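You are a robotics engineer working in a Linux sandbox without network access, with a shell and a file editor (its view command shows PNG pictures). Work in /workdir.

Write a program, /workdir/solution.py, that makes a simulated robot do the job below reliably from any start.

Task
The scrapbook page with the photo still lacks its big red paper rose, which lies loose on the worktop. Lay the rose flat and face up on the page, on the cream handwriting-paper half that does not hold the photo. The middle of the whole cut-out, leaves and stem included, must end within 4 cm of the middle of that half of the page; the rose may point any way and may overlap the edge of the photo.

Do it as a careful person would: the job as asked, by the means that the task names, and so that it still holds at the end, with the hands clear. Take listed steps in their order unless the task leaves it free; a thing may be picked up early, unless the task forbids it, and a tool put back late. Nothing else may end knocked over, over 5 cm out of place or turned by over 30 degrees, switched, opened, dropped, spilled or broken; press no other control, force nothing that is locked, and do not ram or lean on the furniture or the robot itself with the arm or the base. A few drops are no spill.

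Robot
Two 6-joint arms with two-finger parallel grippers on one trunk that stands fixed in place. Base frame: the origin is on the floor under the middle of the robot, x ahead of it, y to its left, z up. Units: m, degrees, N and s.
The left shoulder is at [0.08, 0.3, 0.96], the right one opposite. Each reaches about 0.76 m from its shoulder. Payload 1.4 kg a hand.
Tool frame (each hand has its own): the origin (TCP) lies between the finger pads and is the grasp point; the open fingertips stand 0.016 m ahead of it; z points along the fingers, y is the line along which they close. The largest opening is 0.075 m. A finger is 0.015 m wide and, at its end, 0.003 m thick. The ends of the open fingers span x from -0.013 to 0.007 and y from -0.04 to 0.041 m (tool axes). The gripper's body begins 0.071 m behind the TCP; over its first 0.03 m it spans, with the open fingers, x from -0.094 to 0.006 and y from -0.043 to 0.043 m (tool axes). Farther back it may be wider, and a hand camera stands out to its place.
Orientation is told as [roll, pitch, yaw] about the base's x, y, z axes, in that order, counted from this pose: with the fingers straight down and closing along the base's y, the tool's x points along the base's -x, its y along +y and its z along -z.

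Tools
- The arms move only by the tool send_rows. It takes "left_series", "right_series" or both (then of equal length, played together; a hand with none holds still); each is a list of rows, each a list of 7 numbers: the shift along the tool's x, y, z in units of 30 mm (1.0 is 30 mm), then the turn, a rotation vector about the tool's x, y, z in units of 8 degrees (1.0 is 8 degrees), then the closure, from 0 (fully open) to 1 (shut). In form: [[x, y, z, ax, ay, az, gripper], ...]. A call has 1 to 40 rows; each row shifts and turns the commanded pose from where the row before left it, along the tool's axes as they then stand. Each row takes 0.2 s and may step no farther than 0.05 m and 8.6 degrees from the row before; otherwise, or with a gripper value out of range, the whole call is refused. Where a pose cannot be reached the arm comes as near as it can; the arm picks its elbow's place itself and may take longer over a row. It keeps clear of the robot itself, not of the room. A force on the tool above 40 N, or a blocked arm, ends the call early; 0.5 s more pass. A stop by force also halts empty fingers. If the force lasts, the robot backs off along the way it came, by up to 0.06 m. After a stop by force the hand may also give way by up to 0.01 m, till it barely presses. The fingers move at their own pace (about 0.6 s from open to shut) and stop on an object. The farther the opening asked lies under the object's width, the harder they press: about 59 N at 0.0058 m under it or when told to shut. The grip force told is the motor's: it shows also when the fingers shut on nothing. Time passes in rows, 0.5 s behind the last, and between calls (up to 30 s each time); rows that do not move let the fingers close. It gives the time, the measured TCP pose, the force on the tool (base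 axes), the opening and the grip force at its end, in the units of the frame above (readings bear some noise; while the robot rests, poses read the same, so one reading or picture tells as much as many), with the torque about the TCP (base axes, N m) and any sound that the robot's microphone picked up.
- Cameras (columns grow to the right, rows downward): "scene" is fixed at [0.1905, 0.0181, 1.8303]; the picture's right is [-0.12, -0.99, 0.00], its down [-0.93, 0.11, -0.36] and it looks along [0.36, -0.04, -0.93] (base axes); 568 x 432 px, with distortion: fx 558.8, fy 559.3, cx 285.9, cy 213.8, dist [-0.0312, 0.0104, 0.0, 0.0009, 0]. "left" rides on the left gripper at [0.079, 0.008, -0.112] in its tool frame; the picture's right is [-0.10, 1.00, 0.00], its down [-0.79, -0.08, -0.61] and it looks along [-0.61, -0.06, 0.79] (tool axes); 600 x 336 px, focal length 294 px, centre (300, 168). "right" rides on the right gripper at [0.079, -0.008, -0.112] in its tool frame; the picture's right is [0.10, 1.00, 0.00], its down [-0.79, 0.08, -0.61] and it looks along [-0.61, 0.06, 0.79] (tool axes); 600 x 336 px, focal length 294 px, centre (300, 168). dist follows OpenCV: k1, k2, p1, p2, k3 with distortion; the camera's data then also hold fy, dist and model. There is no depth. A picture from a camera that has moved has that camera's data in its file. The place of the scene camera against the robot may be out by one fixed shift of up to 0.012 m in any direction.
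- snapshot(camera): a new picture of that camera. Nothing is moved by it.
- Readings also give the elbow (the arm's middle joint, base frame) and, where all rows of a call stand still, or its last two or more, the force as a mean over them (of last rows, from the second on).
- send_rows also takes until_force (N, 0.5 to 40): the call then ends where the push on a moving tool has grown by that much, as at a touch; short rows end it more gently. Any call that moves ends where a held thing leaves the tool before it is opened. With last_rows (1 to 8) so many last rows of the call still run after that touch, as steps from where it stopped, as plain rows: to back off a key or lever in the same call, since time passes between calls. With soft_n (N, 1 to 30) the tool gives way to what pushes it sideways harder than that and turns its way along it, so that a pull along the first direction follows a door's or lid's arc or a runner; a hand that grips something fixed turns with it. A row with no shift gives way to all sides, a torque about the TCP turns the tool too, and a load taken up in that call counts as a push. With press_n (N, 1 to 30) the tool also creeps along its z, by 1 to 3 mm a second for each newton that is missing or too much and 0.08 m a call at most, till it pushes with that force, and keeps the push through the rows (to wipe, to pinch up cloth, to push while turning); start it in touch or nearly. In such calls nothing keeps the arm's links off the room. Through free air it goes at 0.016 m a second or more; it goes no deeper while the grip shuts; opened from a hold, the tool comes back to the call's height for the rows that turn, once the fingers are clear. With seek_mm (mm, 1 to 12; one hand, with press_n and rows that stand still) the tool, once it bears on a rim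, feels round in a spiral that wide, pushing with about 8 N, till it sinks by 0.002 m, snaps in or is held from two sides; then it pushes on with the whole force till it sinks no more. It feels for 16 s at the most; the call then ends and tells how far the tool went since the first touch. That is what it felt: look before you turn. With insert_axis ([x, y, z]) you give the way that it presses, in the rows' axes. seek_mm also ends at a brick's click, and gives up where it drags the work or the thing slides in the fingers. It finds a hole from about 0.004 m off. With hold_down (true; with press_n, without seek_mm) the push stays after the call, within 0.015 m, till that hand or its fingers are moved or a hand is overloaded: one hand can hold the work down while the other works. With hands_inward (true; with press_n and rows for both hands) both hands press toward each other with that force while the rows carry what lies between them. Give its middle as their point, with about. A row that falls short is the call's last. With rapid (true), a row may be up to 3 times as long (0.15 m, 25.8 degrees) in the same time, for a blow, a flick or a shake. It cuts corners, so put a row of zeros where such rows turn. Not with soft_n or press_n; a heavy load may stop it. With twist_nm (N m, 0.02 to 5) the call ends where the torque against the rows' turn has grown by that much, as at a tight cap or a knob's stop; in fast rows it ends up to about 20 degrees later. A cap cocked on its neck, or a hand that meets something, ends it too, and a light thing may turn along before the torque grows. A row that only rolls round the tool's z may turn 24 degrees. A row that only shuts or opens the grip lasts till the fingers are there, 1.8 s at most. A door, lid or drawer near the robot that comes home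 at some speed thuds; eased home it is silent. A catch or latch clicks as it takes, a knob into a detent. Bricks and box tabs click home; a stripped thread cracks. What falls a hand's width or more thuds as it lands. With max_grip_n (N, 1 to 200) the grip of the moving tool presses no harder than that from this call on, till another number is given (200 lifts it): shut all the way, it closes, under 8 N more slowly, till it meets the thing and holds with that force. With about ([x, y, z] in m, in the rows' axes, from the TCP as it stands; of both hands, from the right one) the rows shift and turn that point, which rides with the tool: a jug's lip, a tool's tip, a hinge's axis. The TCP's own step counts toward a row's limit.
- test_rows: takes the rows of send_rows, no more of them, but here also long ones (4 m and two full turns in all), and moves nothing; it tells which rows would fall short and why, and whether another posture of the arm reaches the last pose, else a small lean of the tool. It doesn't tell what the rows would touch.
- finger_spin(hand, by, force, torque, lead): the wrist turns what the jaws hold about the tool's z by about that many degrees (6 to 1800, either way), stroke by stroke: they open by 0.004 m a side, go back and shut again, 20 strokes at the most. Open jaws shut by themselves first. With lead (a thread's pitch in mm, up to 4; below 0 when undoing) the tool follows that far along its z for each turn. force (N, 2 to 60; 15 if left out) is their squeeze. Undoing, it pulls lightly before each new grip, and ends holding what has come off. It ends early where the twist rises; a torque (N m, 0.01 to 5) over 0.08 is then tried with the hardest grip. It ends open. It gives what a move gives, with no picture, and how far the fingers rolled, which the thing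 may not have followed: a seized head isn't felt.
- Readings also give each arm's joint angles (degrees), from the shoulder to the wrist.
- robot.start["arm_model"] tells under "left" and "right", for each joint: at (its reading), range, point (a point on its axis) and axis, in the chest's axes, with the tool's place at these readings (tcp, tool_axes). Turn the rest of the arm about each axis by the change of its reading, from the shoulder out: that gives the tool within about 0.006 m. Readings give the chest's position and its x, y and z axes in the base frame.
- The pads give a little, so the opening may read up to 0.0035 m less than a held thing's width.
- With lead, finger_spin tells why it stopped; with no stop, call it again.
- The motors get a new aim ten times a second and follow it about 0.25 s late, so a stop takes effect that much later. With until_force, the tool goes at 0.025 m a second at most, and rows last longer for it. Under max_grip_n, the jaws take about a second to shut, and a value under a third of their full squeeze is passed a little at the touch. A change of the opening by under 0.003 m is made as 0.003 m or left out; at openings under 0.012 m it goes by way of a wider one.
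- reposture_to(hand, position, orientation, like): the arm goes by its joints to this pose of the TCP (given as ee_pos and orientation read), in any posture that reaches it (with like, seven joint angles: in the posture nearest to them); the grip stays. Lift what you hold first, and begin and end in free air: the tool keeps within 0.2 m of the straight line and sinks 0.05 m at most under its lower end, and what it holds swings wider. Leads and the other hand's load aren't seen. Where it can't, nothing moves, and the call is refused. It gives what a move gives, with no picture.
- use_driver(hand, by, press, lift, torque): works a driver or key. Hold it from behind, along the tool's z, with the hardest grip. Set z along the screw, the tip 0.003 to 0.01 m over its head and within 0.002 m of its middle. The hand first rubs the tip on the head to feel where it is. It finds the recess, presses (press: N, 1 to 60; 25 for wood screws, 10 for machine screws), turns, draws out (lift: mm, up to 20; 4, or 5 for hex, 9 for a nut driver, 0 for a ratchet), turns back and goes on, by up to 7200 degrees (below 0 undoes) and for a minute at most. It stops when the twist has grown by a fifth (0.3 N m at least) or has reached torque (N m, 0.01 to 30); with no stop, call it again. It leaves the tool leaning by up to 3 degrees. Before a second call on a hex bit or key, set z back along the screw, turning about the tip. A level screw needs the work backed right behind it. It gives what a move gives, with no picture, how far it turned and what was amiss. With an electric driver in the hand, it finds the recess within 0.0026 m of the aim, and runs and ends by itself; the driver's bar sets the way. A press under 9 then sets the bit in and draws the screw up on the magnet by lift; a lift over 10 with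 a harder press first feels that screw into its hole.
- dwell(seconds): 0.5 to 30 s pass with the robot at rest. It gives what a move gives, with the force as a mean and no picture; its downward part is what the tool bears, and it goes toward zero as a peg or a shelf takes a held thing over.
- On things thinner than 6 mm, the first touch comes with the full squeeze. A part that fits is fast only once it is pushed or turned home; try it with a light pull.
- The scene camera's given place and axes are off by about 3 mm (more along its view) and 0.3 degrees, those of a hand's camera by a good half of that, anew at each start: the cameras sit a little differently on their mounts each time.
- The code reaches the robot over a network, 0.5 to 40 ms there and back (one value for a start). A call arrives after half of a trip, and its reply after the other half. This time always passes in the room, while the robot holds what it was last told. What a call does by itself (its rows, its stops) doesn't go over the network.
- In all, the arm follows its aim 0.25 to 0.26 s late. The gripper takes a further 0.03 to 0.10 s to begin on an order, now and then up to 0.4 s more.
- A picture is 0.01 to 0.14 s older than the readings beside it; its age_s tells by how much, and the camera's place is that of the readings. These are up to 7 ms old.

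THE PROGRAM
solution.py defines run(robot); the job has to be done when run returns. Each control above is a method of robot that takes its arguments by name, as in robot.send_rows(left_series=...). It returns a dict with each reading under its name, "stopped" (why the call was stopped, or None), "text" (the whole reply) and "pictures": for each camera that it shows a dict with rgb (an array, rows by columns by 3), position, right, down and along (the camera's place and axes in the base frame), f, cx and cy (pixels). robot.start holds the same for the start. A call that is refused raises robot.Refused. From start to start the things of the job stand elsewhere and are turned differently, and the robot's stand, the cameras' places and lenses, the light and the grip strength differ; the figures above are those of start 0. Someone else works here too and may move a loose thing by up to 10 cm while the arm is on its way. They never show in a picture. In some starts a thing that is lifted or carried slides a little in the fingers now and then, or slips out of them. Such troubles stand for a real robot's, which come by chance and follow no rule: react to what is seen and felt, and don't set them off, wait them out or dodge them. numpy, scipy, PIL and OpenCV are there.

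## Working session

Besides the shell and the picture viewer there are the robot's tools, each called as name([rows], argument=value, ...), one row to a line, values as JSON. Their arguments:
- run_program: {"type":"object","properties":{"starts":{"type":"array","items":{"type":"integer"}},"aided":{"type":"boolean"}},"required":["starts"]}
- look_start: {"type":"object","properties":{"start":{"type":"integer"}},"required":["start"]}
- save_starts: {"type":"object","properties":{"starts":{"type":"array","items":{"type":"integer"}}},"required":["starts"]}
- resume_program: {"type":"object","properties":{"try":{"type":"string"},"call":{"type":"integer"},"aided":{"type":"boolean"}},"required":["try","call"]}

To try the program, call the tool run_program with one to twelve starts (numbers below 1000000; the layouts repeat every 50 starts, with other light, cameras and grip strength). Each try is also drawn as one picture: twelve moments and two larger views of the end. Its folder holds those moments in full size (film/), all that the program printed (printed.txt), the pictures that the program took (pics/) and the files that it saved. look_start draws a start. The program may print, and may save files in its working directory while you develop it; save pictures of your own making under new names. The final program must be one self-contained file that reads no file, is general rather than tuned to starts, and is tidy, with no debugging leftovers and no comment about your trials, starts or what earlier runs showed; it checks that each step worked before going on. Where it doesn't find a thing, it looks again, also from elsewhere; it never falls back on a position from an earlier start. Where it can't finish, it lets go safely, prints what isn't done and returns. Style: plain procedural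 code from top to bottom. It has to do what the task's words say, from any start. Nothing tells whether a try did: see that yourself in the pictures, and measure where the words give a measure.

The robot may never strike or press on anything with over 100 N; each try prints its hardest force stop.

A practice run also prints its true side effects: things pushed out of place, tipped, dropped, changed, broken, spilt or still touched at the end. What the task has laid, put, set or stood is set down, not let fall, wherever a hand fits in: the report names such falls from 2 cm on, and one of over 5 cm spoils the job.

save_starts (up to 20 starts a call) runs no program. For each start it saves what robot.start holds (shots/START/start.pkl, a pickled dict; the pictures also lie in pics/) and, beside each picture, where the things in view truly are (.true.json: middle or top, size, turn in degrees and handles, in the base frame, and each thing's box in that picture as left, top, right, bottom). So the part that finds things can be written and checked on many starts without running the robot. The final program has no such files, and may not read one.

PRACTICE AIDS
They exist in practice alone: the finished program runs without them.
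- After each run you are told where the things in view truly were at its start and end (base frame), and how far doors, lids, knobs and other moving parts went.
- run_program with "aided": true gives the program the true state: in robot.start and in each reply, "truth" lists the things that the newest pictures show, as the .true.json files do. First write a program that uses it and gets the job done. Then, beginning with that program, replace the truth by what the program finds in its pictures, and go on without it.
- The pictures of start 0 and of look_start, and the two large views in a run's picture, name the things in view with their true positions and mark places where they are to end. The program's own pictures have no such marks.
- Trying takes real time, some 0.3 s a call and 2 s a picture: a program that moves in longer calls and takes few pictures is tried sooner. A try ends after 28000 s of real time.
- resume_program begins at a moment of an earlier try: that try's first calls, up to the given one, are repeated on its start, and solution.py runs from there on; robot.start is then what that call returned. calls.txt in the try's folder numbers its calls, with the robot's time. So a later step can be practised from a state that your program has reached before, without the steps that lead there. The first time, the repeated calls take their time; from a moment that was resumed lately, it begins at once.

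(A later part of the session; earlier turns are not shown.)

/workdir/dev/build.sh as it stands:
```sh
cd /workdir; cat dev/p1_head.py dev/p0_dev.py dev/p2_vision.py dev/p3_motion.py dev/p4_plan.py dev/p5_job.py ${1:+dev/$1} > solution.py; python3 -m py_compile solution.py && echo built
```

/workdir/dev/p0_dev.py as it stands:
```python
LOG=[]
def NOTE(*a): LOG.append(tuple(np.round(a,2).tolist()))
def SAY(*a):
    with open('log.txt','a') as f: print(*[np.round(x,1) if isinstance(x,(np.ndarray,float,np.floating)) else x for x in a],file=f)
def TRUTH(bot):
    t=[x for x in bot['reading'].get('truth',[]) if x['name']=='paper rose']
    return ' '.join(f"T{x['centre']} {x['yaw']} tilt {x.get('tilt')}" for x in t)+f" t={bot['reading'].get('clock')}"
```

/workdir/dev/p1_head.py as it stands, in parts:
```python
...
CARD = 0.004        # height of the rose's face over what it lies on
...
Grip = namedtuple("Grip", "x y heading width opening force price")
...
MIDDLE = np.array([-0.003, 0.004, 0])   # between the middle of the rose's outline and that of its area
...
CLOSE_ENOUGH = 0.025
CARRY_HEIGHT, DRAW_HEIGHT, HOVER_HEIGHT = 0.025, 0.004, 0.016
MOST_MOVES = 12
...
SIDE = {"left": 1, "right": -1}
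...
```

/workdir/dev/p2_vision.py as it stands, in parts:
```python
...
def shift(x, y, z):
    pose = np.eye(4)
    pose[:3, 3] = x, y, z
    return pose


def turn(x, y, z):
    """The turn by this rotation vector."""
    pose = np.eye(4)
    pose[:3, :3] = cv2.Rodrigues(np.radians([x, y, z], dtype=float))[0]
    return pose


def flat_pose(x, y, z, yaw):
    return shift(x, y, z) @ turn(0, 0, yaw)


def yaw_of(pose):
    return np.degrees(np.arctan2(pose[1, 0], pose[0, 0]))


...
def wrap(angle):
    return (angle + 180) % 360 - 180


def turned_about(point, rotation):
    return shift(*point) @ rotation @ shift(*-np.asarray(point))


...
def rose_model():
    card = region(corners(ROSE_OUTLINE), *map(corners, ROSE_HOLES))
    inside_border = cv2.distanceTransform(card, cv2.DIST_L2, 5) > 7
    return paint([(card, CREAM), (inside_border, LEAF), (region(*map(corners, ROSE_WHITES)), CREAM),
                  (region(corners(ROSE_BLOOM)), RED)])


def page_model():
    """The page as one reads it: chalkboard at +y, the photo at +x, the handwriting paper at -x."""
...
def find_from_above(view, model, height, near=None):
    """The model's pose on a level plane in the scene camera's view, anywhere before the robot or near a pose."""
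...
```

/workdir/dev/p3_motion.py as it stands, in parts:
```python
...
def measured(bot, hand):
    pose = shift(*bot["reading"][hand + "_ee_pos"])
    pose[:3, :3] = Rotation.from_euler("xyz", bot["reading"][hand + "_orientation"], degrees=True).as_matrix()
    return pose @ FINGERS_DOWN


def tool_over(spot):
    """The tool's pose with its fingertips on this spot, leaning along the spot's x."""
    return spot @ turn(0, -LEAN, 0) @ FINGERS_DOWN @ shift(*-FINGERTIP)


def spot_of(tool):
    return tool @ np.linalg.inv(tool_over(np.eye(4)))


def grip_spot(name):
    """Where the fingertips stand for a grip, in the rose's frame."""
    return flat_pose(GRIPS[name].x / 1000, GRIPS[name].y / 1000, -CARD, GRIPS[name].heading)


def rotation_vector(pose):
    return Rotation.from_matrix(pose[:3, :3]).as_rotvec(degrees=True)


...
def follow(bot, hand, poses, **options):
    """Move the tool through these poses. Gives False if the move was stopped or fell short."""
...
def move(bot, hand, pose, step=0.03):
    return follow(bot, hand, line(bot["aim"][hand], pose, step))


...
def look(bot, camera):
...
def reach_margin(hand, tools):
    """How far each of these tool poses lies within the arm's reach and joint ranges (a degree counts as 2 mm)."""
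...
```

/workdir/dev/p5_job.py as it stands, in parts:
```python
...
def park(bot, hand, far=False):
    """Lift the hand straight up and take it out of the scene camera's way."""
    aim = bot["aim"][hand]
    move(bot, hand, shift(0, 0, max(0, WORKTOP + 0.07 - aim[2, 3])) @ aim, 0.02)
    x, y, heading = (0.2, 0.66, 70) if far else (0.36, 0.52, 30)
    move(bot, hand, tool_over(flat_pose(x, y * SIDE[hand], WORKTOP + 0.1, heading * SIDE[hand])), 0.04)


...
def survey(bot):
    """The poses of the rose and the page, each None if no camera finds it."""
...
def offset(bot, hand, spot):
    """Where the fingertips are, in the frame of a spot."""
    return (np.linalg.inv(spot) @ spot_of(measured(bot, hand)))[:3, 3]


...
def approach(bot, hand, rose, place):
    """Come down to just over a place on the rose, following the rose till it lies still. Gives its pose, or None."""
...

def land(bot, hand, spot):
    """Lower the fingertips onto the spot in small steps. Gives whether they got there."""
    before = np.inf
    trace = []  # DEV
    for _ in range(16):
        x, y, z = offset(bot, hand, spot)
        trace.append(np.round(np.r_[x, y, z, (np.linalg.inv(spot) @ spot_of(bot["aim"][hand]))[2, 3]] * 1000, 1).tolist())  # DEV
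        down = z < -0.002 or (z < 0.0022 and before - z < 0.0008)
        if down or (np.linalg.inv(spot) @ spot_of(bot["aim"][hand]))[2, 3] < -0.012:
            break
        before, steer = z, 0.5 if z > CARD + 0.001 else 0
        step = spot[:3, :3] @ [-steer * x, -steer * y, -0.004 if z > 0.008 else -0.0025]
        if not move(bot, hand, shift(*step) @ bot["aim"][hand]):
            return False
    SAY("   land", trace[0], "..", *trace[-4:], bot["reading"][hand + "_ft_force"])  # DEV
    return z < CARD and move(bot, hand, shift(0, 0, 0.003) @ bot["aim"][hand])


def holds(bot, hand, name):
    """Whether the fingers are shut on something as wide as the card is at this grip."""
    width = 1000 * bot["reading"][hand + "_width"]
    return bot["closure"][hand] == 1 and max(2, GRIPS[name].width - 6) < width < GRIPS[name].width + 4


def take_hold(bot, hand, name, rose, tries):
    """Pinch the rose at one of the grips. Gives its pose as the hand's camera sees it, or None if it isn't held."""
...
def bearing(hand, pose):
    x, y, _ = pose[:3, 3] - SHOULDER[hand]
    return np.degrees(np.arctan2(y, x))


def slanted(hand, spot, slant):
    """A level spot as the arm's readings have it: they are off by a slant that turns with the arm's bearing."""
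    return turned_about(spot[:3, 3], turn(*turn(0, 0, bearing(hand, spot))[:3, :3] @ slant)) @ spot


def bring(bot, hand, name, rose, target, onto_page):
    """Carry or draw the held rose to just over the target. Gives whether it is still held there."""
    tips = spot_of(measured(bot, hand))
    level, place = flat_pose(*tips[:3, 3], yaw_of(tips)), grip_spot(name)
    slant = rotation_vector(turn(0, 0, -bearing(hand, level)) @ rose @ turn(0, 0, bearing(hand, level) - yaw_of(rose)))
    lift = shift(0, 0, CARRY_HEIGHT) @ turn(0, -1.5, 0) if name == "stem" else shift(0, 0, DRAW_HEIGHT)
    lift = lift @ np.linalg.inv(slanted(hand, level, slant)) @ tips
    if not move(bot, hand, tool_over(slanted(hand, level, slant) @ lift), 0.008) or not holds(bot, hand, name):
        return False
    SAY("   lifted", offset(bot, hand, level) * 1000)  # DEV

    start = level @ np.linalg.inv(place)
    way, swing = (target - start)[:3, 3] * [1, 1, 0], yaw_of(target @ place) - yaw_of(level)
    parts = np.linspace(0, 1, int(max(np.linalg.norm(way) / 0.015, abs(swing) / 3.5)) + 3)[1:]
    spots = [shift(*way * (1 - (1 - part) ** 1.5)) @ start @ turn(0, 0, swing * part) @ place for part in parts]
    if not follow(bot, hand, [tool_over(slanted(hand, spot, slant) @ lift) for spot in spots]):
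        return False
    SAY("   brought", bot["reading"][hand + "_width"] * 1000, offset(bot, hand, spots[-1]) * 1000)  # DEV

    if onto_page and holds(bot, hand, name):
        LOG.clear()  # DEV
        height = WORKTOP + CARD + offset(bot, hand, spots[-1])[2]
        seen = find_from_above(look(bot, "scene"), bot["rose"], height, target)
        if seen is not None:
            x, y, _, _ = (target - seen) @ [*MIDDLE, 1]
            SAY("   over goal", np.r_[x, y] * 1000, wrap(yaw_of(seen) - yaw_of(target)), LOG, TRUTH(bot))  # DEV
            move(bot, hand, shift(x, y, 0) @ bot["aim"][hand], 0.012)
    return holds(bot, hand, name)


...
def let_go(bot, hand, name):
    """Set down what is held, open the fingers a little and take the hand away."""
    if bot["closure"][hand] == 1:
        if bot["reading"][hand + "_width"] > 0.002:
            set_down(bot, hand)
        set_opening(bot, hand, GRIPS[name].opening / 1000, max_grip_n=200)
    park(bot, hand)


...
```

```bash
cd /workdir; python3 - <<'EOF'
p=open('dev/p1_head.py').read()
p=p.replace("CARRY_HEIGHT, DRAW_HEIGHT, HOVER_HEIGHT = 0.025, 0.004, 0.016","CARRY_HEIGHT, HOVER_HEIGHT = 0.025, 0.016\nTOUCH = 0.007       # aimed that far into the worktop, the soft arm rests its fingertips on it with a few newtons")
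open('dev/p1_head.py','w').write(p)
p=open('dev/p5_job.py').read()
a=p.index('def land'); b=p.index('def holds')
p=p[:a]+'''def land(bot, hand, spot):
    """Lower the fingertips in small steps till they rest on the spot. Gives whether they got there."""
    trace = []  # DEV
    for _ in range(16):
        x, y, z = offset(bot, hand, spot)
        depth = -(np.linalg.inv(spot) @ spot_of(bot["aim"][hand]))[2, 3]
        trace.append(np.round(np.r_[x, y, z, -depth] * 1000, 1).tolist())  # DEV
        if depth > (TOUCH if z < 0.001 else 1.6 * TOUCH):
            break
        steer = 0.5 if z > CARD + 0.001 else 0
        step = spot[:3, :3] @ [-steer * x, -steer * y, -0.004 if z > 0.008 else -0.003]
        if not move(bot, hand, shift(*step) @ bot["aim"][hand]):
            return False
    SAY("   land", trace[0], "..", *trace[-4:], bot["reading"][hand + "_ft_force"])  # DEV
    return z < CARD


'''+p[b:]
p=p.replace("else shift(0, 0, DRAW_HEIGHT)","else shift(0, 0, -TOUCH)")
p=p.replace('''SAY("   brought", bot["reading"][hand + "_width"] * 1000, offset(bot, hand, spots[-1]) * 1000)''','''SAY("   brought", bot["reading"][hand + "_width"] * 1000, offset(bot, hand, spots[-1]) * 1000, bot["reading"][hand + "_ft_force"])''')
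p=p.replace('''        if bot["reading"][hand + "_width"] > 0.002:
            set_down''','''        if name == "stem" and bot["reading"][hand + "_width"] > 0.002:
            set_down''')
open('dev/p5_job.py','w').write(p)
EOF
cat > dev/ex5.py <<'EOF'
F=4
GRIPS={'stem':GRIPS['stem'],'s+':Grip(-31.2,-113,125,10,34,F,1),'s-':Grip(-31.2,-113,76,10,34,F,1),
 't230':Grip(31,102,230,30,46,F,1),'t258':Grip(31.5,102,258,34,52,F,1),'t290':Grip(30.5,102,290,36,54,F,1),'t205':Grip(32,108,205,34,54,F,1),
 'la':Grip(-50,-86,286,57,73,F,1),'lb':Grip(-49.5,-87,106,57,73,F,1),'ll':Grip(-67.5,-76,38,53,70,F,1)}
PLAN={52:[('la',90),('t230',130),('t258',60),('t290',20),('la',0),('ll',-50),('s-',-120),('s+',-170)],
      -16:[('s-',-90),('s+',-170),('t205',120),('t290',40),('la',0),('ll',-60),('lb',-120),('s-',-20)],
      95:[('t258',160),('t205',200),('s+',-100),('s-',-20),('ll',20),('t290',90),('t230',170)]}
def holds(bot, hand, name): return bot["closure"][hand] == 1 and bot["reading"][hand + "_width"]>0.003
def run(robot):
    bot = {"robot": robot, "reading": robot.start, "closure": dict.fromkeys(SIDE, 0.0),
           "rose": rose_model(), "page": page_model()}
    bot["aim"] = {hand: measured(bot, hand) for hand in SIDE}
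    hand='right'; park(bot,hand); park(bot,'left')
    rose,page=survey(bot)
    for name,yaw in PLAN[min(PLAN,key=lambda k:abs(wrap(k-yaw_of(rose))))]:
        m=reach_margin(hand,tool_over(rose@grip_spot(name)))*1000
        SAY('DO',name,yaw_of(rose@grip_spot(name)),'margin',m)
        if m<0: continue
        target=page@flat_pose(0.37,-0.02,0.003,0); target=flat_pose(*target[:3,3],yaw)
        r=take_hold(bot,hand,name,rose,0)
        ok=r is not None and bring(bot,hand,name,r,target,False)
        SAY('RESULT',name,r is not None,ok,bot['reading']['right_width']*1000)
        let_go(bot,hand,name)
        rose=find_from_above(look(bot,'scene'),bot['rose'],0.904); SAY('   after',TRUTH(bot),'target',target[:2,3]*1000,yaw_of(target))
EOF
sh dev/build.sh ex5.py
```

```text
built
```

run_program(starts=[1,2,22], aided=true)

```text
start 1: the program ran to its end; ended at 100 s after 77 calls; force stops 0; side effects: none; picture: runs/017_start1/film.png
truly, at the start (base frame, m): paper rose middle [0.566, -0.35, 0.903], turned 95.0 degrees; scrapbook page middle [0.57, 0.05, 0.9], turned -90.0 degrees; park photo middle [0.522, 0.008, 0.901], turned -90.0 degrees; top middle drawer unit drawer middle [0.627, 0.05, 0.779], slid to 0.0 (shut 0.0, open 0.475); top right drawer unit drawer middle [0.627, -0.55, 0.779], slid to 0.0 (shut 0.0, open 0.475)
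truly, at the end (base frame, m): paper rose middle [0.553, -0.316, 0.903], turned 168.0 degrees; scrapbook page middle [0.57, 0.05, 0.9], turned -90.0 degrees; top right drawer unit drawer middle [0.627, -0.55, 0.779], slid to 0.0 (shut 0.0, open 0.475); top left drawer unit drawer middle [0.627, 0.65, 0.779], slid to 0.0 (shut 0.0, open 0.475)
truly, parts that move: top middle drawer unit drawer slides from 0 (shut) to 475 (open) mm: 0 at the start, 0 to 0 on the way, 0 at the end; top right drawer unit drawer slides from 0 (shut) to 475 (open) mm: 0 at the start, 0 to 0 on the way, 0 at the end; top left drawer unit drawer slides from 0 (shut) to 475 (open) mm: 0 at the start, 0 to 0 on the way, 0 at the end
A move ended early: stopped in row 8 (right hand): the held thing left the tool; the commanded pose is now the measured one
A move ended early: stopped in row 3 (right hand): the held thing left the tool; the commanded pose is now the measured one

start 2: the program ran to its end; ended at 111 s after 83 calls; force stops 0; side effects: none; picture: runs/017_start2/film.png
truly, at the start (base frame, m): paper rose middle [0.539, -0.241, 0.903], turned -16.0 degrees; scrapbook page middle [0.57, 0.1, 0.9], turned -90.0 degrees; park photo middle [0.522, 0.058, 0.901], turned -90.0 degrees; foam square middle [0.683, 0.369, 0.901], turned -90.0 degrees; foam square middle [0.683, 0.381, 0.901], turned -90.0 degrees; foam square middle [0.683, 0.393, 0.901], turned -90.0 degrees; foam square middle [0.695, 0.331, 0.901], turned -90.0 degrees; foam square middle [0.683, 0.406, 0.901], turned -90.0 degrees; foam square middle [0.695, 0.344, 0.901], turned -90.0 degrees; top middle drawer unit drawer middle [0.627, 0.1, 0.779], slid to 0.0 (shut 0.0, open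 0.475); top right drawer unit drawer middle [0.627, -0.5, 0.779], slid to 0.0 (shut 0.0, open 0.475); foam square middle [0.695, 0.356, 0.901], turned -90.0 degrees; foam square middle [0.695, 0.369, 0.901], turned -90.0 degrees; foam square middle [0.695, 0.381, 0.901], turned -90.0 degrees; foam square middle [0.695, 0.393, 0.901], turned -90.0 degrees; foam square middle [0.708, 0.307, 0.901], turned -90.0 degrees
truly, at the end (base frame, m): paper rose middle [0.555, -0.316, 0.903], turned -92.0 degrees; scrapbook page middle [0.57, 0.1, 0.9], turned -90.0 degrees; foam square middle [0.683, 0.406, 0.901], turned -90.0 degrees; top right drawer unit drawer middle [0.627, -0.5, 0.779], slid to 0.0 (shut 0.0, open 0.475); foam square middle [0.683, 0.393, 0.901], turned -90.0 degrees; foam square middle [0.683, 0.381, 0.901], turned -90.0 degrees; foam square middle [0.695, 0.406, 0.901], turned -90.0 degrees; foam square middle [0.683, 0.369, 0.901], turned -90.0 degrees; foam square middle [0.695, 0.393, 0.901], turned -90.0 degrees; foam square middle [0.695, 0.381, 0.901], turned -90.0 degrees; foam square middle [0.708, 0.406, 0.901], turned -90.0 degrees; foam square middle [0.695, 0.369, 0.901], turned -90.0 degrees; foam square middle [0.708, 0.393, 0.901], turned -90.0 degrees; foam square middle [0.695, 0.356, 0.901], turned -90.0 degrees; foam square middle [0.708, 0.381, 0.901], turned -90.0 degrees; foam square middle [0.695, 0.344, 0.901], turned -90.0 degrees
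truly, parts that move: top middle drawer unit drawer slides from 0 (shut) to 475 (open) mm: 0 at the start, 0 to 0 on the way, 0 at the end; top right drawer unit drawer slides from 0 (shut) to 475 (open) mm: 0 at the start, 0 to 0 on the way, 0 at the end; second right drawer unit drawer slides from 0 (shut) to 475 (open) mm: 0 at the start, 0 to 0 on the way, 0 at the end
A move ended early: stopped in row 1 (right hand): the held thing left the tool; the commanded pose is now the measured one
A move ended early: out of reach
A move ended early: stopped in row 1 (right hand): the held thing left the tool; the commanded pose is now the measured one
A move ended early: stopped in row 2 (right hand): the held thing left the tool; the commanded pose is now the measured one

start 22: the program ran to its end; ended at 96 s after 72 calls; force stops 0; side effects: none; picture: runs/017_start22/film.png
truly, at the start (base frame, m): paper rose middle [0.58, -0.26, 0.903], turned 52.0 degrees; scrapbook page middle [0.57, 0.1, 0.9], turned -90.0 degrees; park photo middle [0.522, 0.058, 0.901], turned -90.0 degrees; foam square middle [0.683, 0.369, 0.901], turned -90.0 degrees; foam square middle [0.683, 0.381, 0.901], turned -90.0 degrees; foam square middle [0.683, 0.393, 0.901], turned -90.0 degrees; foam square middle [0.695, 0.331, 0.901], turned -90.0 degrees; foam square middle [0.683, 0.406, 0.901], turned -90.0 degrees; foam square middle [0.695, 0.344, 0.901], turned -90.0 degrees; top middle drawer unit drawer middle [0.627, 0.1, 0.779], slid to 0.0 (shut 0.0, open 0.475); foam square middle [0.695, 0.356, 0.901], turned -90.0 degrees; foam square middle [0.695, 0.369, 0.901], turned -90.0 degrees; top right drawer unit drawer middle [0.627, -0.5,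 0.779], slid to 0.0 (shut 0.0, open 0.475); foam square middle [0.695, 0.381, 0.901], turned -90.0 degrees; foam square middle [0.695, 0.393, 0.901], turned -90.0 degrees; foam square middle [0.708, 0.307, 0.901], turned -90.0 degrees
truly, at the end (base frame, m): paper rose middle [0.58, -0.26, 0.903], turned 52.0 degrees; scrapbook page middle [0.57, 0.1, 0.9], turned -90.0 degrees; foam square middle [0.683, 0.406, 0.901], turned -90.0 degrees; foam square middle [0.683, 0.393, 0.901], turned -90.0 degrees; foam square middle [0.683, 0.381, 0.901], turned -90.0 degrees; top right drawer unit drawer middle [0.627, -0.5, 0.779], slid to 0.0 (shut 0.0, open 0.475); foam square middle [0.695, 0.406, 0.901], turned -90.0 degrees; foam square middle [0.683, 0.369, 0.901], turned -90.0 degrees; foam square middle [0.695, 0.393, 0.901], turned -90.0 degrees; foam square middle [0.695, 0.381, 0.901], turned -90.0 degrees; foam square middle [0.708, 0.406, 0.901], turned -90.0 degrees; foam square middle [0.695, 0.369, 0.901], turned -90.0 degrees; foam square middle [0.708, 0.393, 0.901], turned -90.0 degrees; foam square middle [0.695, 0.356, 0.901], turned -90.0 degrees; foam square middle [0.708, 0.381, 0.901], turned -90.0 degrees; foam square middle [0.695, 0.344, 0.901], turned -90.0 degrees
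truly, parts that move: top middle drawer unit drawer slides from 0 (shut) to 475 (open) mm: 0 at the start, 0 to 0 on the way, 0 at the end; top right drawer unit drawer slides from 0 (shut) to 475 (open) mm: 0 at the start, 0 to 0 on the way, 0 at the end; second right drawer unit drawer slides from 0 (shut) to 475 (open) mm: 0 at the start, 0 to 0 on the way, 0 at the end
A move ended early: stopped in row 11 (right hand): the held thing left the tool; the commanded pose is now the measured one
A move ended early: stopped in row 3 (right hand): the held thing left the tool; the commanded pose is now the measured one
A move ended early: stopped in row 5 (right hand): the held thing left the tool; the commanded pose is now the measured one
```

```bash
cd /workdir; for s in 1 2 22; do echo "=== $s"; grep -E "DO|land|closed|RESULT|after|!!!|not seen|brought" runs/017_start$s/log.txt | sed -E 's/land \[[^]]*\] \.\. \[[^]]*\] \[[^]]*\] \[[^]]*\]/land/; s/ +/ /g; s/tilt 0 t=[0-9.]*//; s/the commanded pose.*//' | cut -c1-130; done
```

```text
=== 1
DO t258 -6.7 margin 78.2
 land [0.7, -0.3, -1.0, -9.3] [-0.7, 0.1, 5.1]
 closed 29.1 [ 3.8 -0.4 -0.3]
!!! stopped stopped in row 8 (right hand): the held thing left the tool; 
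RESULT t258 True False 14.8
 after T[0.564, -0.298, 0.903] 137.0  target [ 553.5 -316.2] 160.0
DO t205 -18.2 margin 83.5
 land [-0.2, -0.5, -0.4, -9.3] [-1.6, 0.4, 4.8]
 closed 35.6 [0.2 3.1 0.1]
!!! stopped stopped in row 3 (right hand): the held thing left the tool; 
RESULT t205 True False 31.4
 after T[0.564, -0.298, 0.903] 137.0  target [ 553.5 -316.2] -160.0
DO s+ -98.2 margin -147.2
DO s- -147.2 margin -213.2
DO ll 174.8 margin -219.5
DO t290 66.8 margin 53.9
 land [-0.3, -0.4, 3.2, -12.4] [2.5, -3.6, 8.2]
 closed 0.0 [3.5 0.9 4.1]
RESULT t290 False False 0.0
 after T[0.564, -0.298, 0.903] 137.0  target [ 553.5 -316.2] 90.0
DO t230 6.8 margin 86.1
 land [0.7, -0.1, 1.0, -11.1] [0.6, -1.2, 8.1]
 closed 31.4 [1.4 1.3 0.7]
 brought 30.2 [ 0.4 2.8 -0.8] [-1.4, 1.3, 1.1]
RESULT t230 True True 30.2
 after T[0.553, -0.316, 0.903] 168.0  target [ 553.5 -316.2] 170.0
=== 2
DO s- 60.4 margin 66.0
 land [0.8, 0.2, -1.4, -9.2] [1.9, -2.4, 4.1]
 closed 7.4 [ 1.7 2.6 -1.1]
!!! stopped stopped in row 1 (right hand): the held thing left the tool; 
RESULT s- True False 0.0
 after T[0.523, -0.329, 0.903] -27.0  target [ 545.4 -285.3] -90.0
DO s+ 98.4 margin -34.5
DO t205 178.4 margin -150.4
DO t290 -96.6 margin -65.8
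DO la -100.6 margin 30.1
!!! stopped None ['right hand out of reach, approached as far as the arm can: row 13 (row 13: joint 4 at its end (1 is at the shou
RESULT la False False 73.0
 after T[0.523, -0.329, 0.903] -27.0  target [ 545.4 -285.3] 0.0
DO ll 11.4 margin 70.4
 land [0.7, 0.1, -0.5, -8.6] [-1.4, -0.4, 6.7]
 closed 53.8 [ 1.1 -1.7 -0.5]
 brought 53.8 [-2.4 -2.1 -0.6] [-4.8, -1.6, -0.5]
RESULT ll True True 53.8
 after T[0.539, -0.285, 0.903] -59.0  target [ 545.4 -285.3] -60.0
DO lb 47.0 margin 89.8
 land [0.0, 0.2, 0.1, -8.1] [-0.9, 0.2, 5.1]
 closed 9.4 [1.7 0.9 1.8]
!!! stopped stopped in row 1 (right hand): the held thing left the tool; 
RESULT lb True False 0.2
 after T[0.555, -0.316, 0.903] -92.0  target [ 545.4 -285.3] -120.0
DO s- -16.1 margin 70.1
 land [1.3, -0.2, -1.1, -8.7] [-0.3, 0.3, 5.7]
 closed 10.6 [ 3.2 0.4 -1.1]
!!! stopped stopped in row 2 (right hand): the held thing left the tool; 
RESULT s- True False 0.0
 after T[0.555, -0.316, 0.903] -92.0  target [ 545.4 -285.3] -20.0
=== 22
DO la -21.9 margin 72.5
 land [0.8, 0.6, -1.4, -10.7] [0.0, -0.1, 1.8]
 closed 56.2 [ 1.4 0.6 -1.5]
!!! stopped stopped in row 11 (right hand): the held thing left the tool; 
RESULT la True False 42.2
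 after T[0.58, -0.26, 0.903] 52.0  target [ 542.9 -279.8] 90.0
DO t230 -78.0 margin -16.1
DO t258 -50.0 margin 63.4
 land [0.9, 0.7, -0.8, -7.1] [0.8, 0.9, 1.6]
 closed 29.2 [-5.6 1.9 -1.5]
!!! stopped stopped in row 3 (right hand): the held thing left the tool; 
RESULT t258 True False 0.0
 after T[0.58, -0.26, 0.903] 52.0  target [ 542.9 -279.8] 60.0
DO t290 -18.0 margin 122.6
 land [6.1, 2.4, 3.2, -11.4] [1.8, 1.0, 4.7]
 closed 0.0 [ 8.6 -0.2 3.1]
RESULT t290 False False 0.0
 after T[0.58, -0.26, 0.903] 52.0  target [ 542.9 -279.8] 20.0
DO la -22.0 margin 72.5
 land [0.5, -0.1, -1.2, -7.8] [1.4, -0.1, 3.0]
 closed 56.2 [ 1.2 0.7 -1.5]
!!! stopped stopped in row 5 (right hand): the held thing left the tool; 
RESULT la True False 36.4
 after T[0.58, -0.26, 0.903] 52.0  target [ 542.9 -279.8] 0.0
DO ll 90.0 margin -62.0
DO s- 128.0 margin -170.9
DO s+ 177.0 margin -198.2
```

```bash
cd /workdir; cat > dev/ex7.py <<'EOF'
# name: contact x,y, finger heading, side the finger stands on (+1 = its left, pushes to its right)
PUSH={'stemR':(-27.5,-114,100,-1),'stemL':(-35,-115,100,1),'leafL':(14.5,101,258,-1),'leafR':(48.5,105,262,1)}
def push(bot,hand,rose,name,skew,angle):
    x,y,h,side=PUSH[name]
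    contact=flat_pose(x/1000,y/1000,-CARD,h)
    place=contact@shift(0,side*0.013,0)@turn(0,0,skew)
    SAY('DO',name,skew,angle,'heading',yaw_of(rose@place),'margin',reach_margin(hand,tool_over(rose@place))*1000)
    if reach_margin(hand,tool_over(rose@place))<0: return
    bot['closure'][hand]=1
    r=approach(bot,hand,rose,place)
    if r is None or not land(bot,hand,r@place): SAY('   no landing'); return
    tips = spot_of(measured(bot, hand)); level=flat_pose(*tips[:3, 3], yaw_of(r@place))
    slant = rotation_vector(turn(0, 0, -bearing(hand, level)) @ r @ turn(0, 0, bearing(hand, level) - yaw_of(r)))
    start=level@np.linalg.inv(place)
    lever=contact[:3,3]*[1,1,0]-MIDDLE; pivot=MIDDLE-lever*0.055**2/(lever@lever)
    touch=contact@shift(0,side*0.003,0)@turn(0,0,skew)
    spots=[start@turned_about(pivot,turn(0,0,a))@touch for a in np.linspace(0,angle,int(abs(angle)/4)+2)]
    want=start@turned_about(pivot,turn(0,0,angle))
    ok=follow(bot,hand,[tool_over(slanted(hand,s,slant)@shift(0,0,-TOUCH)) for s in spots])
    SAY('   pushed',ok,offset(bot,hand,spots[-1])*1000,bot['reading'][hand+'_ft_force'],'want',want[:2,3]*1000,yaw_of(want))
    move(bot,hand,bot['aim'][hand]@shift(0,side*0.008,0))
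def run(robot):
    bot = {"robot": robot, "reading": robot.start, "closure": dict.fromkeys(SIDE, 0.0),
           "rose": rose_model(), "page": page_model()}
    bot["aim"] = {hand: measured(bot, hand) for hand in SIDE}
    hand='right'; park(bot,hand); park(bot,'left')
    rose,page=survey(bot)
    for skew,goal in [(0,1),(0,-1),(20,1),(-20,-1),(-20,1),(20,-1),(0,1)]:
        yaw=yaw_of(rose)
        part,h=('stem',wrap(yaw+100)) if abs(wrap(yaw+100))<abs(wrap(yaw+260)) else ('leaf',wrap(yaw+260))
        if abs(h+skew)>65: skew=-np.sign(h)*min(abs(h)-55,35)
        target=45*goal if abs(45*goal-h)>30 else -45*goal
        angle=target-h; name={('stem',1):'stemL',('stem',-1):'stemR',('leaf',1):'leafR',('leaf',-1):'leafL'}[part,int(np.sign(angle))]
        push(bot,hand,rose,name,skew,angle)
        park(bot,hand)
        rose=find_from_above(look(bot,'scene'),bot['rose'],0.904); SAY('   after',TRUTH(bot))
EOF
sh dev/build.sh ex7.py
```

```text
built
```

run_program(starts=[1,2,22], aided=true)

```text
start 1: the program ran to its end; ended at 148 s after 117 calls; force stops 0; side effects: none; picture: runs/018_start1/film.png
truly, at the start (base frame, m): paper rose middle [0.566, -0.35, 0.903], turned 95.0 degrees; scrapbook page middle [0.57, 0.05, 0.9], turned -90.0 degrees; park photo middle [0.522, 0.008, 0.901], turned -90.0 degrees; top middle drawer unit drawer middle [0.627, 0.05, 0.779], slid to 0.0 (shut 0.0, open 0.475); top right drawer unit drawer middle [0.627, -0.55, 0.779], slid to 0.0 (shut 0.0, open 0.475)
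truly, at the end (base frame, m): paper rose middle [0.649, -0.28, 0.903], turned 135.0 degrees; scrapbook page middle [0.57, 0.05, 0.9], turned -90.0 degrees; top right drawer unit drawer middle [0.627, -0.55, 0.779], slid to 0.0 (shut 0.0, open 0.475); top left drawer unit drawer middle [0.627, 0.65, 0.779], slid to 0.0 (shut 0.0, open 0.475)
truly, parts that move: top middle drawer unit drawer slides from 0 (shut) to 475 (open) mm: 0 at the start, 0 to 0 on the way, 0 at the end; top right drawer unit drawer slides from 0 (shut) to 475 (open) mm: 0 at the start, 0 to 0 on the way, 0 at the end; top left drawer unit drawer slides from 0 (shut) to 475 (open) mm: 0 at the start, 0 to 0 on the way, 0 at the end; second middle drawer unit drawer slides from 0 (shut) to 475 (open) mm: 0 at the start, 0 to 0 on the way, 0 at the end

start 2: the program ran to its end; ended at 171 s after 122 calls; force stops 0; side effects: none; picture: runs/018_start2/film.png
truly, at the start (base frame, m): paper rose middle [0.539, -0.241, 0.903], turned -16.0 degrees; scrapbook page middle [0.57, 0.1, 0.9], turned -90.0 degrees; park photo middle [0.522, 0.058, 0.901], turned -90.0 degrees; foam square middle [0.683, 0.369, 0.901], turned -90.0 degrees; foam square middle [0.683, 0.381, 0.901], turned -90.0 degrees; foam square middle [0.683, 0.393, 0.901], turned -90.0 degrees; foam square middle [0.695, 0.331, 0.901], turned -90.0 degrees; foam square middle [0.683, 0.406, 0.901], turned -90.0 degrees; foam square middle [0.695, 0.344, 0.901], turned -90.0 degrees; top middle drawer unit drawer middle [0.627, 0.1, 0.779], slid to 0.0 (shut 0.0, open 0.475); top right drawer unit drawer middle [0.627, -0.5, 0.779], slid to 0.0 (shut 0.0, open 0.475); foam square middle [0.695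, 0.356, 0.901], turned -90.0 degrees; foam square middle [0.695, 0.369, 0.901], turned -90.0 degrees; foam square middle [0.695, 0.381, 0.901], turned -90.0 degrees; foam square middle [0.695, 0.393, 0.901], turned -90.0 degrees; foam square middle [0.708, 0.307, 0.901], turned -90.0 degrees
truly, at the end (base frame, m): paper rose middle [0.613, -0.194, 0.903], turned -34.0 degrees; scrapbook page middle [0.57, 0.1, 0.9], turned -90.0 degrees; foam square middle [0.683, 0.406, 0.901], turned -90.0 degrees; top right drawer unit drawer middle [0.627, -0.5, 0.779], slid to 0.0 (shut 0.0, open 0.475); foam square middle [0.683, 0.393, 0.901], turned -90.0 degrees; foam square middle [0.683, 0.381, 0.901], turned -90.0 degrees; foam square middle [0.695, 0.406, 0.901], turned -90.0 degrees; foam square middle [0.683, 0.369, 0.901], turned -90.0 degrees; foam square middle [0.695, 0.393, 0.901], turned -90.0 degrees; foam square middle [0.695, 0.381, 0.901], turned -90.0 degrees; foam square middle [0.708, 0.406, 0.901], turned -90.0 degrees; foam square middle [0.695, 0.369, 0.901], turned -90.0 degrees; foam square middle [0.708, 0.393, 0.901], turned -90.0 degrees; foam square middle [0.695, 0.356, 0.901], turned -90.0 degrees; foam square middle [0.708, 0.381, 0.901], turned -90.0 degrees; foam square middle [0.695, 0.344, 0.901], turned -90.0 degrees
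truly, parts that move: top middle drawer unit drawer slides from 0 (shut) to 475 (open) mm: 0 at the start, 0 to 0 on the way, 0 at the end; top right drawer unit drawer slides from 0 (shut) to 475 (open) mm: 0 at the start, 0 to 0 on the way, 0 at the end; second right drawer unit drawer slides from 0 (shut) to 475 (open) mm: 0 at the start, 0 to 0 on the way, 0 at the end; second middle drawer unit drawer slides from 0 (shut) to 475 (open) mm: 0 at the start, 0 to 0 on the way, 0 at the end
A move ended early: out of reach
A move ended early: out of reach
A move ended early: out of reach
A move ended early: out of reach
A move ended early: out of reach
A move ended early: out of reach
A move ended early: out of reach
A move ended early: out of reach
A move ended early: out of reach
A move ended early: out of reach
A move ended early: out of reach
A move ended early: out of reach

start 22: the program ran to its end; ended at 144 s after 119 calls; force stops 0; side effects: none; picture: runs/018_start22/film.png
truly, at the start (base frame, m): paper rose middle [0.58, -0.26, 0.903], turned 52.0 degrees; scrapbook page middle [0.57, 0.1, 0.9], turned -90.0 degrees; park photo middle [0.522, 0.058, 0.901], turned -90.0 degrees; foam square middle [0.683, 0.369, 0.901], turned -90.0 degrees; foam square middle [0.683, 0.381, 0.901], turned -90.0 degrees; foam square middle [0.683, 0.393, 0.901], turned -90.0 degrees; foam square middle [0.695, 0.331, 0.901], turned -90.0 degrees; foam square middle [0.683, 0.406, 0.901], turned -90.0 degrees; foam square middle [0.695, 0.344, 0.901], turned -90.0 degrees; top middle drawer unit drawer middle [0.627, 0.1, 0.779], slid to 0.0 (shut 0.0, open 0.475); foam square middle [0.695, 0.356, 0.901], turned -90.0 degrees;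 foam square middle [0.695, 0.369, 0.901], turned -90.0 degrees; top right drawer unit drawer middle [0.627, -0.5, 0.779], slid to 0.0 (shut 0.0, open 0.475); foam square middle [0.695, 0.381, 0.901], turned -90.0 degrees; foam square middle [0.695, 0.393, 0.901], turned -90.0 degrees; foam square middle [0.708, 0.307, 0.901], turned -90.0 degrees
truly, at the end (base frame, m): paper rose middle [0.623, -0.37, 0.903], turned 120.0 degrees; scrapbook page middle [0.57, 0.1, 0.9], turned -90.0 degrees; foam square middle [0.683, 0.406, 0.901], turned -90.0 degrees; foam square middle [0.683, 0.393, 0.901], turned -90.0 degrees; foam square middle [0.683, 0.381, 0.901], turned -90.0 degrees; top right drawer unit drawer middle [0.627, -0.5, 0.779], slid to 0.0 (shut 0.0, open 0.475); foam square middle [0.695, 0.406, 0.901], turned -90.0 degrees; foam square middle [0.683, 0.369, 0.901], turned -90.0 degrees; foam square middle [0.695, 0.393, 0.901], turned -90.0 degrees; foam square middle [0.695, 0.381, 0.901], turned -90.0 degrees; foam square middle [0.708, 0.406, 0.901], turned -90.0 degrees; foam square middle [0.695, 0.369, 0.901], turned -90.0 degrees; foam square middle [0.708, 0.393, 0.901], turned -90.0 degrees; foam square middle [0.695, 0.356, 0.901], turned -90.0 degrees; foam square middle [0.708, 0.381, 0.901], turned -90.0 degrees; foam square middle [0.695, 0.344, 0.901], turned -90.0 degrees
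truly, parts that move: top middle drawer unit drawer slides from 0 (shut) to 475 (open) mm: 0 at the start, 0 to 0 on the way, 0 at the end; top right drawer unit drawer slides from 0 (shut) to 475 (open) mm: 0 at the start, 0 to 0 on the way, 0 at the end; second right drawer unit drawer slides from 0 (shut) to 475 (open) mm: 0 at the start, 0 to 0 on the way, 0 at the end
A move ended early: out of reach
```

```bash
cd /workdir; for s in 1 2 22; do echo "=== $s"; grep -E "DO|land|pushed|after|!!!|not seen|low chg" runs/018_start$s/log.txt | sed -E 's/land \[[^]]*\] \.\. \[[^]]*\] \[[^]]*\] \[[^]]*\]/land/; s/low chg.* T/T/; s/ +/ /g; s/tilt 0 t=[0-9.]*//; s/the commanded pose.*//' | cut -c1-130; done
```

```text
=== 1
DO leafR 0 49.7 heading -2.7 margin 76.0
 T[0.566, -0.35, 0.903] 95.0 
 land [0.2, -0.3, -0.7, -9.0] [-2.6, 0.8, 5.9]
 pushed True [ 4.6 11.1 -1.9] [-7.8, 6.3, -0.1] want [ 563.4 -377.2] 143.5
 after T[0.584, -0.362, 0.903] 124.0 
DO leafL 0 -68.8 heading 21.8 margin 119.7
 T[0.584, -0.362, 0.903] 124.0 
 land [0.3, -0.1, -0.5, -9.5] [-0.2, -1.3, 4.0]
 pushed True [ 3.5 -2.9 2.7] [-8.2, -3.7, 0.9] want [ 597.6 -334.3] 54.2
 after T[0.624, -0.31, 0.903] 77.0 
DO leafR 20 67.6 heading -0.6 margin 121.1
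 T[0.624, -0.31, 0.903] 77.0 
 land [1.6, 0.2, -0.6, -9.3] [2.4, 0.3, 6.0]
 pushed True [ 1.8 3.1 -2.7] [-4.8, 2.6, -0.2] want [ 616.6 -340.3] 143.6
 after T[0.625, -0.31, 0.903] 78.0 
DO leafR -20 66.8 heading -39.8 margin 92.1
 T[0.625, -0.31, 0.903] 78.0 
 land [0.3, 0.4, -0.0, -9.2] [-0.5, -0.1, 2.9]
 pushed True [-0.3 5.4 -2.7] [-2.1, 1.9, 1.0] want [ 617.5 -340.2] 143.8
 after T[0.625, -0.31, 0.903] 78.0 
DO leafR -20 66.8 heading -39.8 margin 92.1
 T[0.625, -0.31, 0.903] 78.0 
 land [0.4, 0.1, -0.4, -9.2] [-1.2, 1.0, 4.8]
 pushed True [ 0.7 7. -2.9] [-3.3, 1.3, 1.1] want [ 617.5 -340.8] 143.8
 after T[0.625, -0.31, 0.903] 78.0 
DO leafR 20 66.8 heading 0.2 margin 120.4
 T[0.625, -0.31, 0.903] 78.0 
 land [0.3, 0.1, -0.7, -9.2] [-1.5, -0.1, 0.7]
 pushed True [ 2.4 2.9 -2.5] [-8.8, 5.7, -1.1] want [ 616.5 -340.8] 143.6
 after T[0.642, -0.303, 0.903] 100.0 
DO leafR 0 44.4 heading 2.6 margin 113.3
 T[0.642, -0.303, 0.903] 100.0 
 land [0.5, -0.2, -0.1, -8.8] [1.2, 0.0, 3.7]
 pushed True [ 2.5 5.4 -2. ] [-9.3, 3.6, -0.7] want [ 641.7 -327.6] 143.4
 after T[0.649, -0.28, 0.903] 135.0 
=== 2
DO stemR -29.4 -39.4 heading 55.0 margin 75.2
 T[0.622, -0.201, 0.903] -17.0 
 T[0.622, -0.201, 0.903] -17.0 
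 land [-0.1, 0.8, 0.1, -8.1] [3.3, -1.8, 3.5]
 pushed True [ 6.2 -14.9 -1.7] [5.7, -2.5, 1.5] want [ 608.8 -184.1] -57.8
 after T[0.62, -0.201, 0.903] -19.0 
DO stemR -26.3 -126.3 heading 55.0 margin 57.2
 T[0.62, -0.201, 0.903] -19.0 
 land [0.8, 1.1, 0.7, -8.2] [6.9, -2.4, 5.2]
!!! stopped None ['right hand out of reach, approached as far as the arm can: row 31 (row 31: joint 4 at its end (1 is at the shou
 pushed False [ 21.3 -84. 0.8] [0.7, -0.9, 1.7] want [ 619.4 -144. ] -146.8
!!! stopped None ['right hand out of reach, approached as far as the arm can: row 1 (row 1: joint 4 at its end (1 is at the should
 after T[0.62, -0.195, 0.903] -29.0 
DO stemR -15.5 -115.5 heading 55.0 margin 77.2
 T[0.62, -0.195, 0.903] -29.0 
 land [1.1, 0.6, 0.6, -8.2] [4.0, -1.0, 6.1]
!!! stopped None ['right hand out of reach, approached as far as the arm can: row 29 (row 29: joint 4 at its end (1 is at the shou
 pushed False [ -2.5 -84.1 1.1] [-7.8, -7.2, -1.3] want [ 623.5 -142.4] -146.5
!!! stopped None ['right hand out of reach, approached as far as the arm can: row 2 (row 2: joint 4 at its end (1 is at the should
 after T[0.613, -0.194, 0.903] -34.0 
DO stemR -20 -110.9 heading 45.9 margin 103.7
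 T[0.613, -0.194, 0.903] -34.0 
 land [0.6, -0.1, 0.4, -9.8] [0.2, -0.9, 2.9]
!!! stopped None ['right hand out of reach, approached as far as the arm can: row 28 (row 28: joint 4 at its end (1 is at the shou
 pushed False [ 7.2 -85.1 2.2] [5.0, 3.1, 2.5] want [ 618.8 -142.4] -146.4
!!! stopped None ['right hand out of reach, approached as far as the arm can: row 2 (row 2: joint 4 at its end (1 is at the should
 after T[0.613, -0.194, 0.903] -34.0 
DO stemR -20 -110.9 heading 45.9 margin 103.7
 T[0.613, -0.194, 0.903] -34.0 
 land [0.6, -0.6, 0.7, -9.7] [3.5, -0.5, 3.0]
!!! stopped None ['right hand out of reach, approached as far as the arm can: row 28 (row 28: joint 4 at its end (1 is at the shou
 pushed False [ 5. -87. 2.3] [4.8, 2.6, 2.2] want [ 619.3 -143.1] -146.5
!!! stopped None ['right hand out of reach, approached as far as the arm can: row 3 (row 3: joint 4 at its end (1 is at the should
 after T[0.613, -0.194, 0.903] -34.0 
DO stemR -10.9 -110.9 heading 55.0 margin 86.4
 T[0.613, -0.194, 0.903] -34.0 
 land [1.1, 0.4, -0.1, -8.6] [-0.3, -0.7, 1.5]
!!! stopped None ['right hand out of reach, approached as far as the arm can: row 29 (row 29: joint 4 at its end (1 is at the shou
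 pushed False [ -7.6 -70.1 1.4] [-0.3, -0.6, -0.8] want [ 617.5 -142.8] -146.4
!!! stopped None ['right hand out of reach, approached as far as the arm can: row 2 (row 2: joint 4 at its end (1 is at the should
 after T[0.613, -0.194, 0.903] -34.0 
DO stemR -10.9 -110.9 heading 55.0 margin 86.4
 T[0.613, -0.194, 0.903] -34.0 
 land [-0.3, -1.2, -0.2, -13.5] [2.7, -0.4, 4.1]
!!! stopped None ['right hand out of reach, approached as far as the arm can: row 29 (row 29: joint 4 at its end (1 is at the shou
 pushed False [-10.4 -76. 2.2] [10.2, 8.7, 3.4] want [ 617.7 -144.6] -146.4
!!! stopped None ['right hand out of reach, approached as far as the arm can: row 2 (row 2: joint 4 at its end (1 is at the should
 after T[0.613, -0.194, 0.903] -34.0 
=== 22
DO leafR 0 92.9 heading -45.9 margin 56.9
 T[0.569, -0.358, 0.903] 55.0 
 T[0.569, -0.358, 0.903] 55.0 
 land [0.2, -0.6, -1.6, -7.5] [0.7, 0.8, 1.9]
 pushed True [ 4.8 13.7 1. ] [-6.5, 3.5, 3.2] want [ 554.2 -392.6] 149.1
 after T[0.558, -0.403, 0.903] 96.0 
DO leafL 0 -41.3 heading -5.7 margin 80.5
 T[0.558, -0.403, 0.903] 96.0 
 land [0.2, -0.1, -0.8, -7.2] [0.7, -1.3, 0.9]
 pushed True [ 7.8 -28.9 3. ] [-10.3, -5.9, 2.2] want [ 567.1 -381.8] 56.5
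 after T[0.581, -0.393, 0.903] 76.0 
DO leafR 20 69.3 heading -2.3 margin 89.8
 T[0.581, -0.393, 0.903] 76.0 
 land [1.1, 0.1, -1.4, -9.7] [0.1, -0.9, 4.8]
 pushed True [14.5 16.3 6.5] [2.0, -0.4, 3.3] want [ 574.5 -417.5] 146.6
!!! stopped None ['right hand out of reach, approached as far as the arm can: row 4 (row 4: joint 4 at its end (1 is at the should
 after T[0.601, -0.386, 0.903] 97.0 
DO leafL -20 -41.8 heading -25.2 margin 98.7
 T[0.601, -0.386, 0.903] 97.0 
 land [3.5, 0.5, -0.5, -7.0] [-0.2, 0.1, 2.1]
 pushed True [ 4.1 -9.8 3.8] [-10.7, -3.8, 0.7] want [ 611.9 -364.9] 56.4
 after T[0.608, -0.384, 0.903] 91.0 
DO leafR -20 53.7 heading -26.7 margin 100.4
 T[0.608, -0.384, 0.903] 91.0 
 land [3.3, 1.8, -0.8, -9.0] [2.3, 1.5, 3.8]
 pushed True [-1.5 17.5 1.3] [-5.7, 5.4, 1.0] want [ 608. -405.2] 146.0
 after T[0.608, -0.384, 0.903] 91.0 
DO leafL 20 -36.3 heading 9.3 margin 104.6
 T[0.608, -0.384, 0.903] 91.0 
 land [1.1, -0.0, -0.8, -9.6] [-0.1, -1.5, 4.2]
 pushed True [ -4.9 -78. 5.5] [-12.8, -11.3, 3.2] want [ 619. -364.8] 56.5
 after T[0.608, -0.384, 0.903] 91.0 
DO leafR 0 53.7 heading -6.7 margin 94.2
 T[0.608, -0.384, 0.903] 91.0 
 land [4.1, 0.4, -0.9, -9.2] [0.0, -0.3, 4.1]
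 pushed True [ 5. 16.7 3.9] [-6.0, 5.2, 2.2] want [ 609.3 -403.1] 146.4
 after T[0.623, -0.37, 0.903] 120.0 
```

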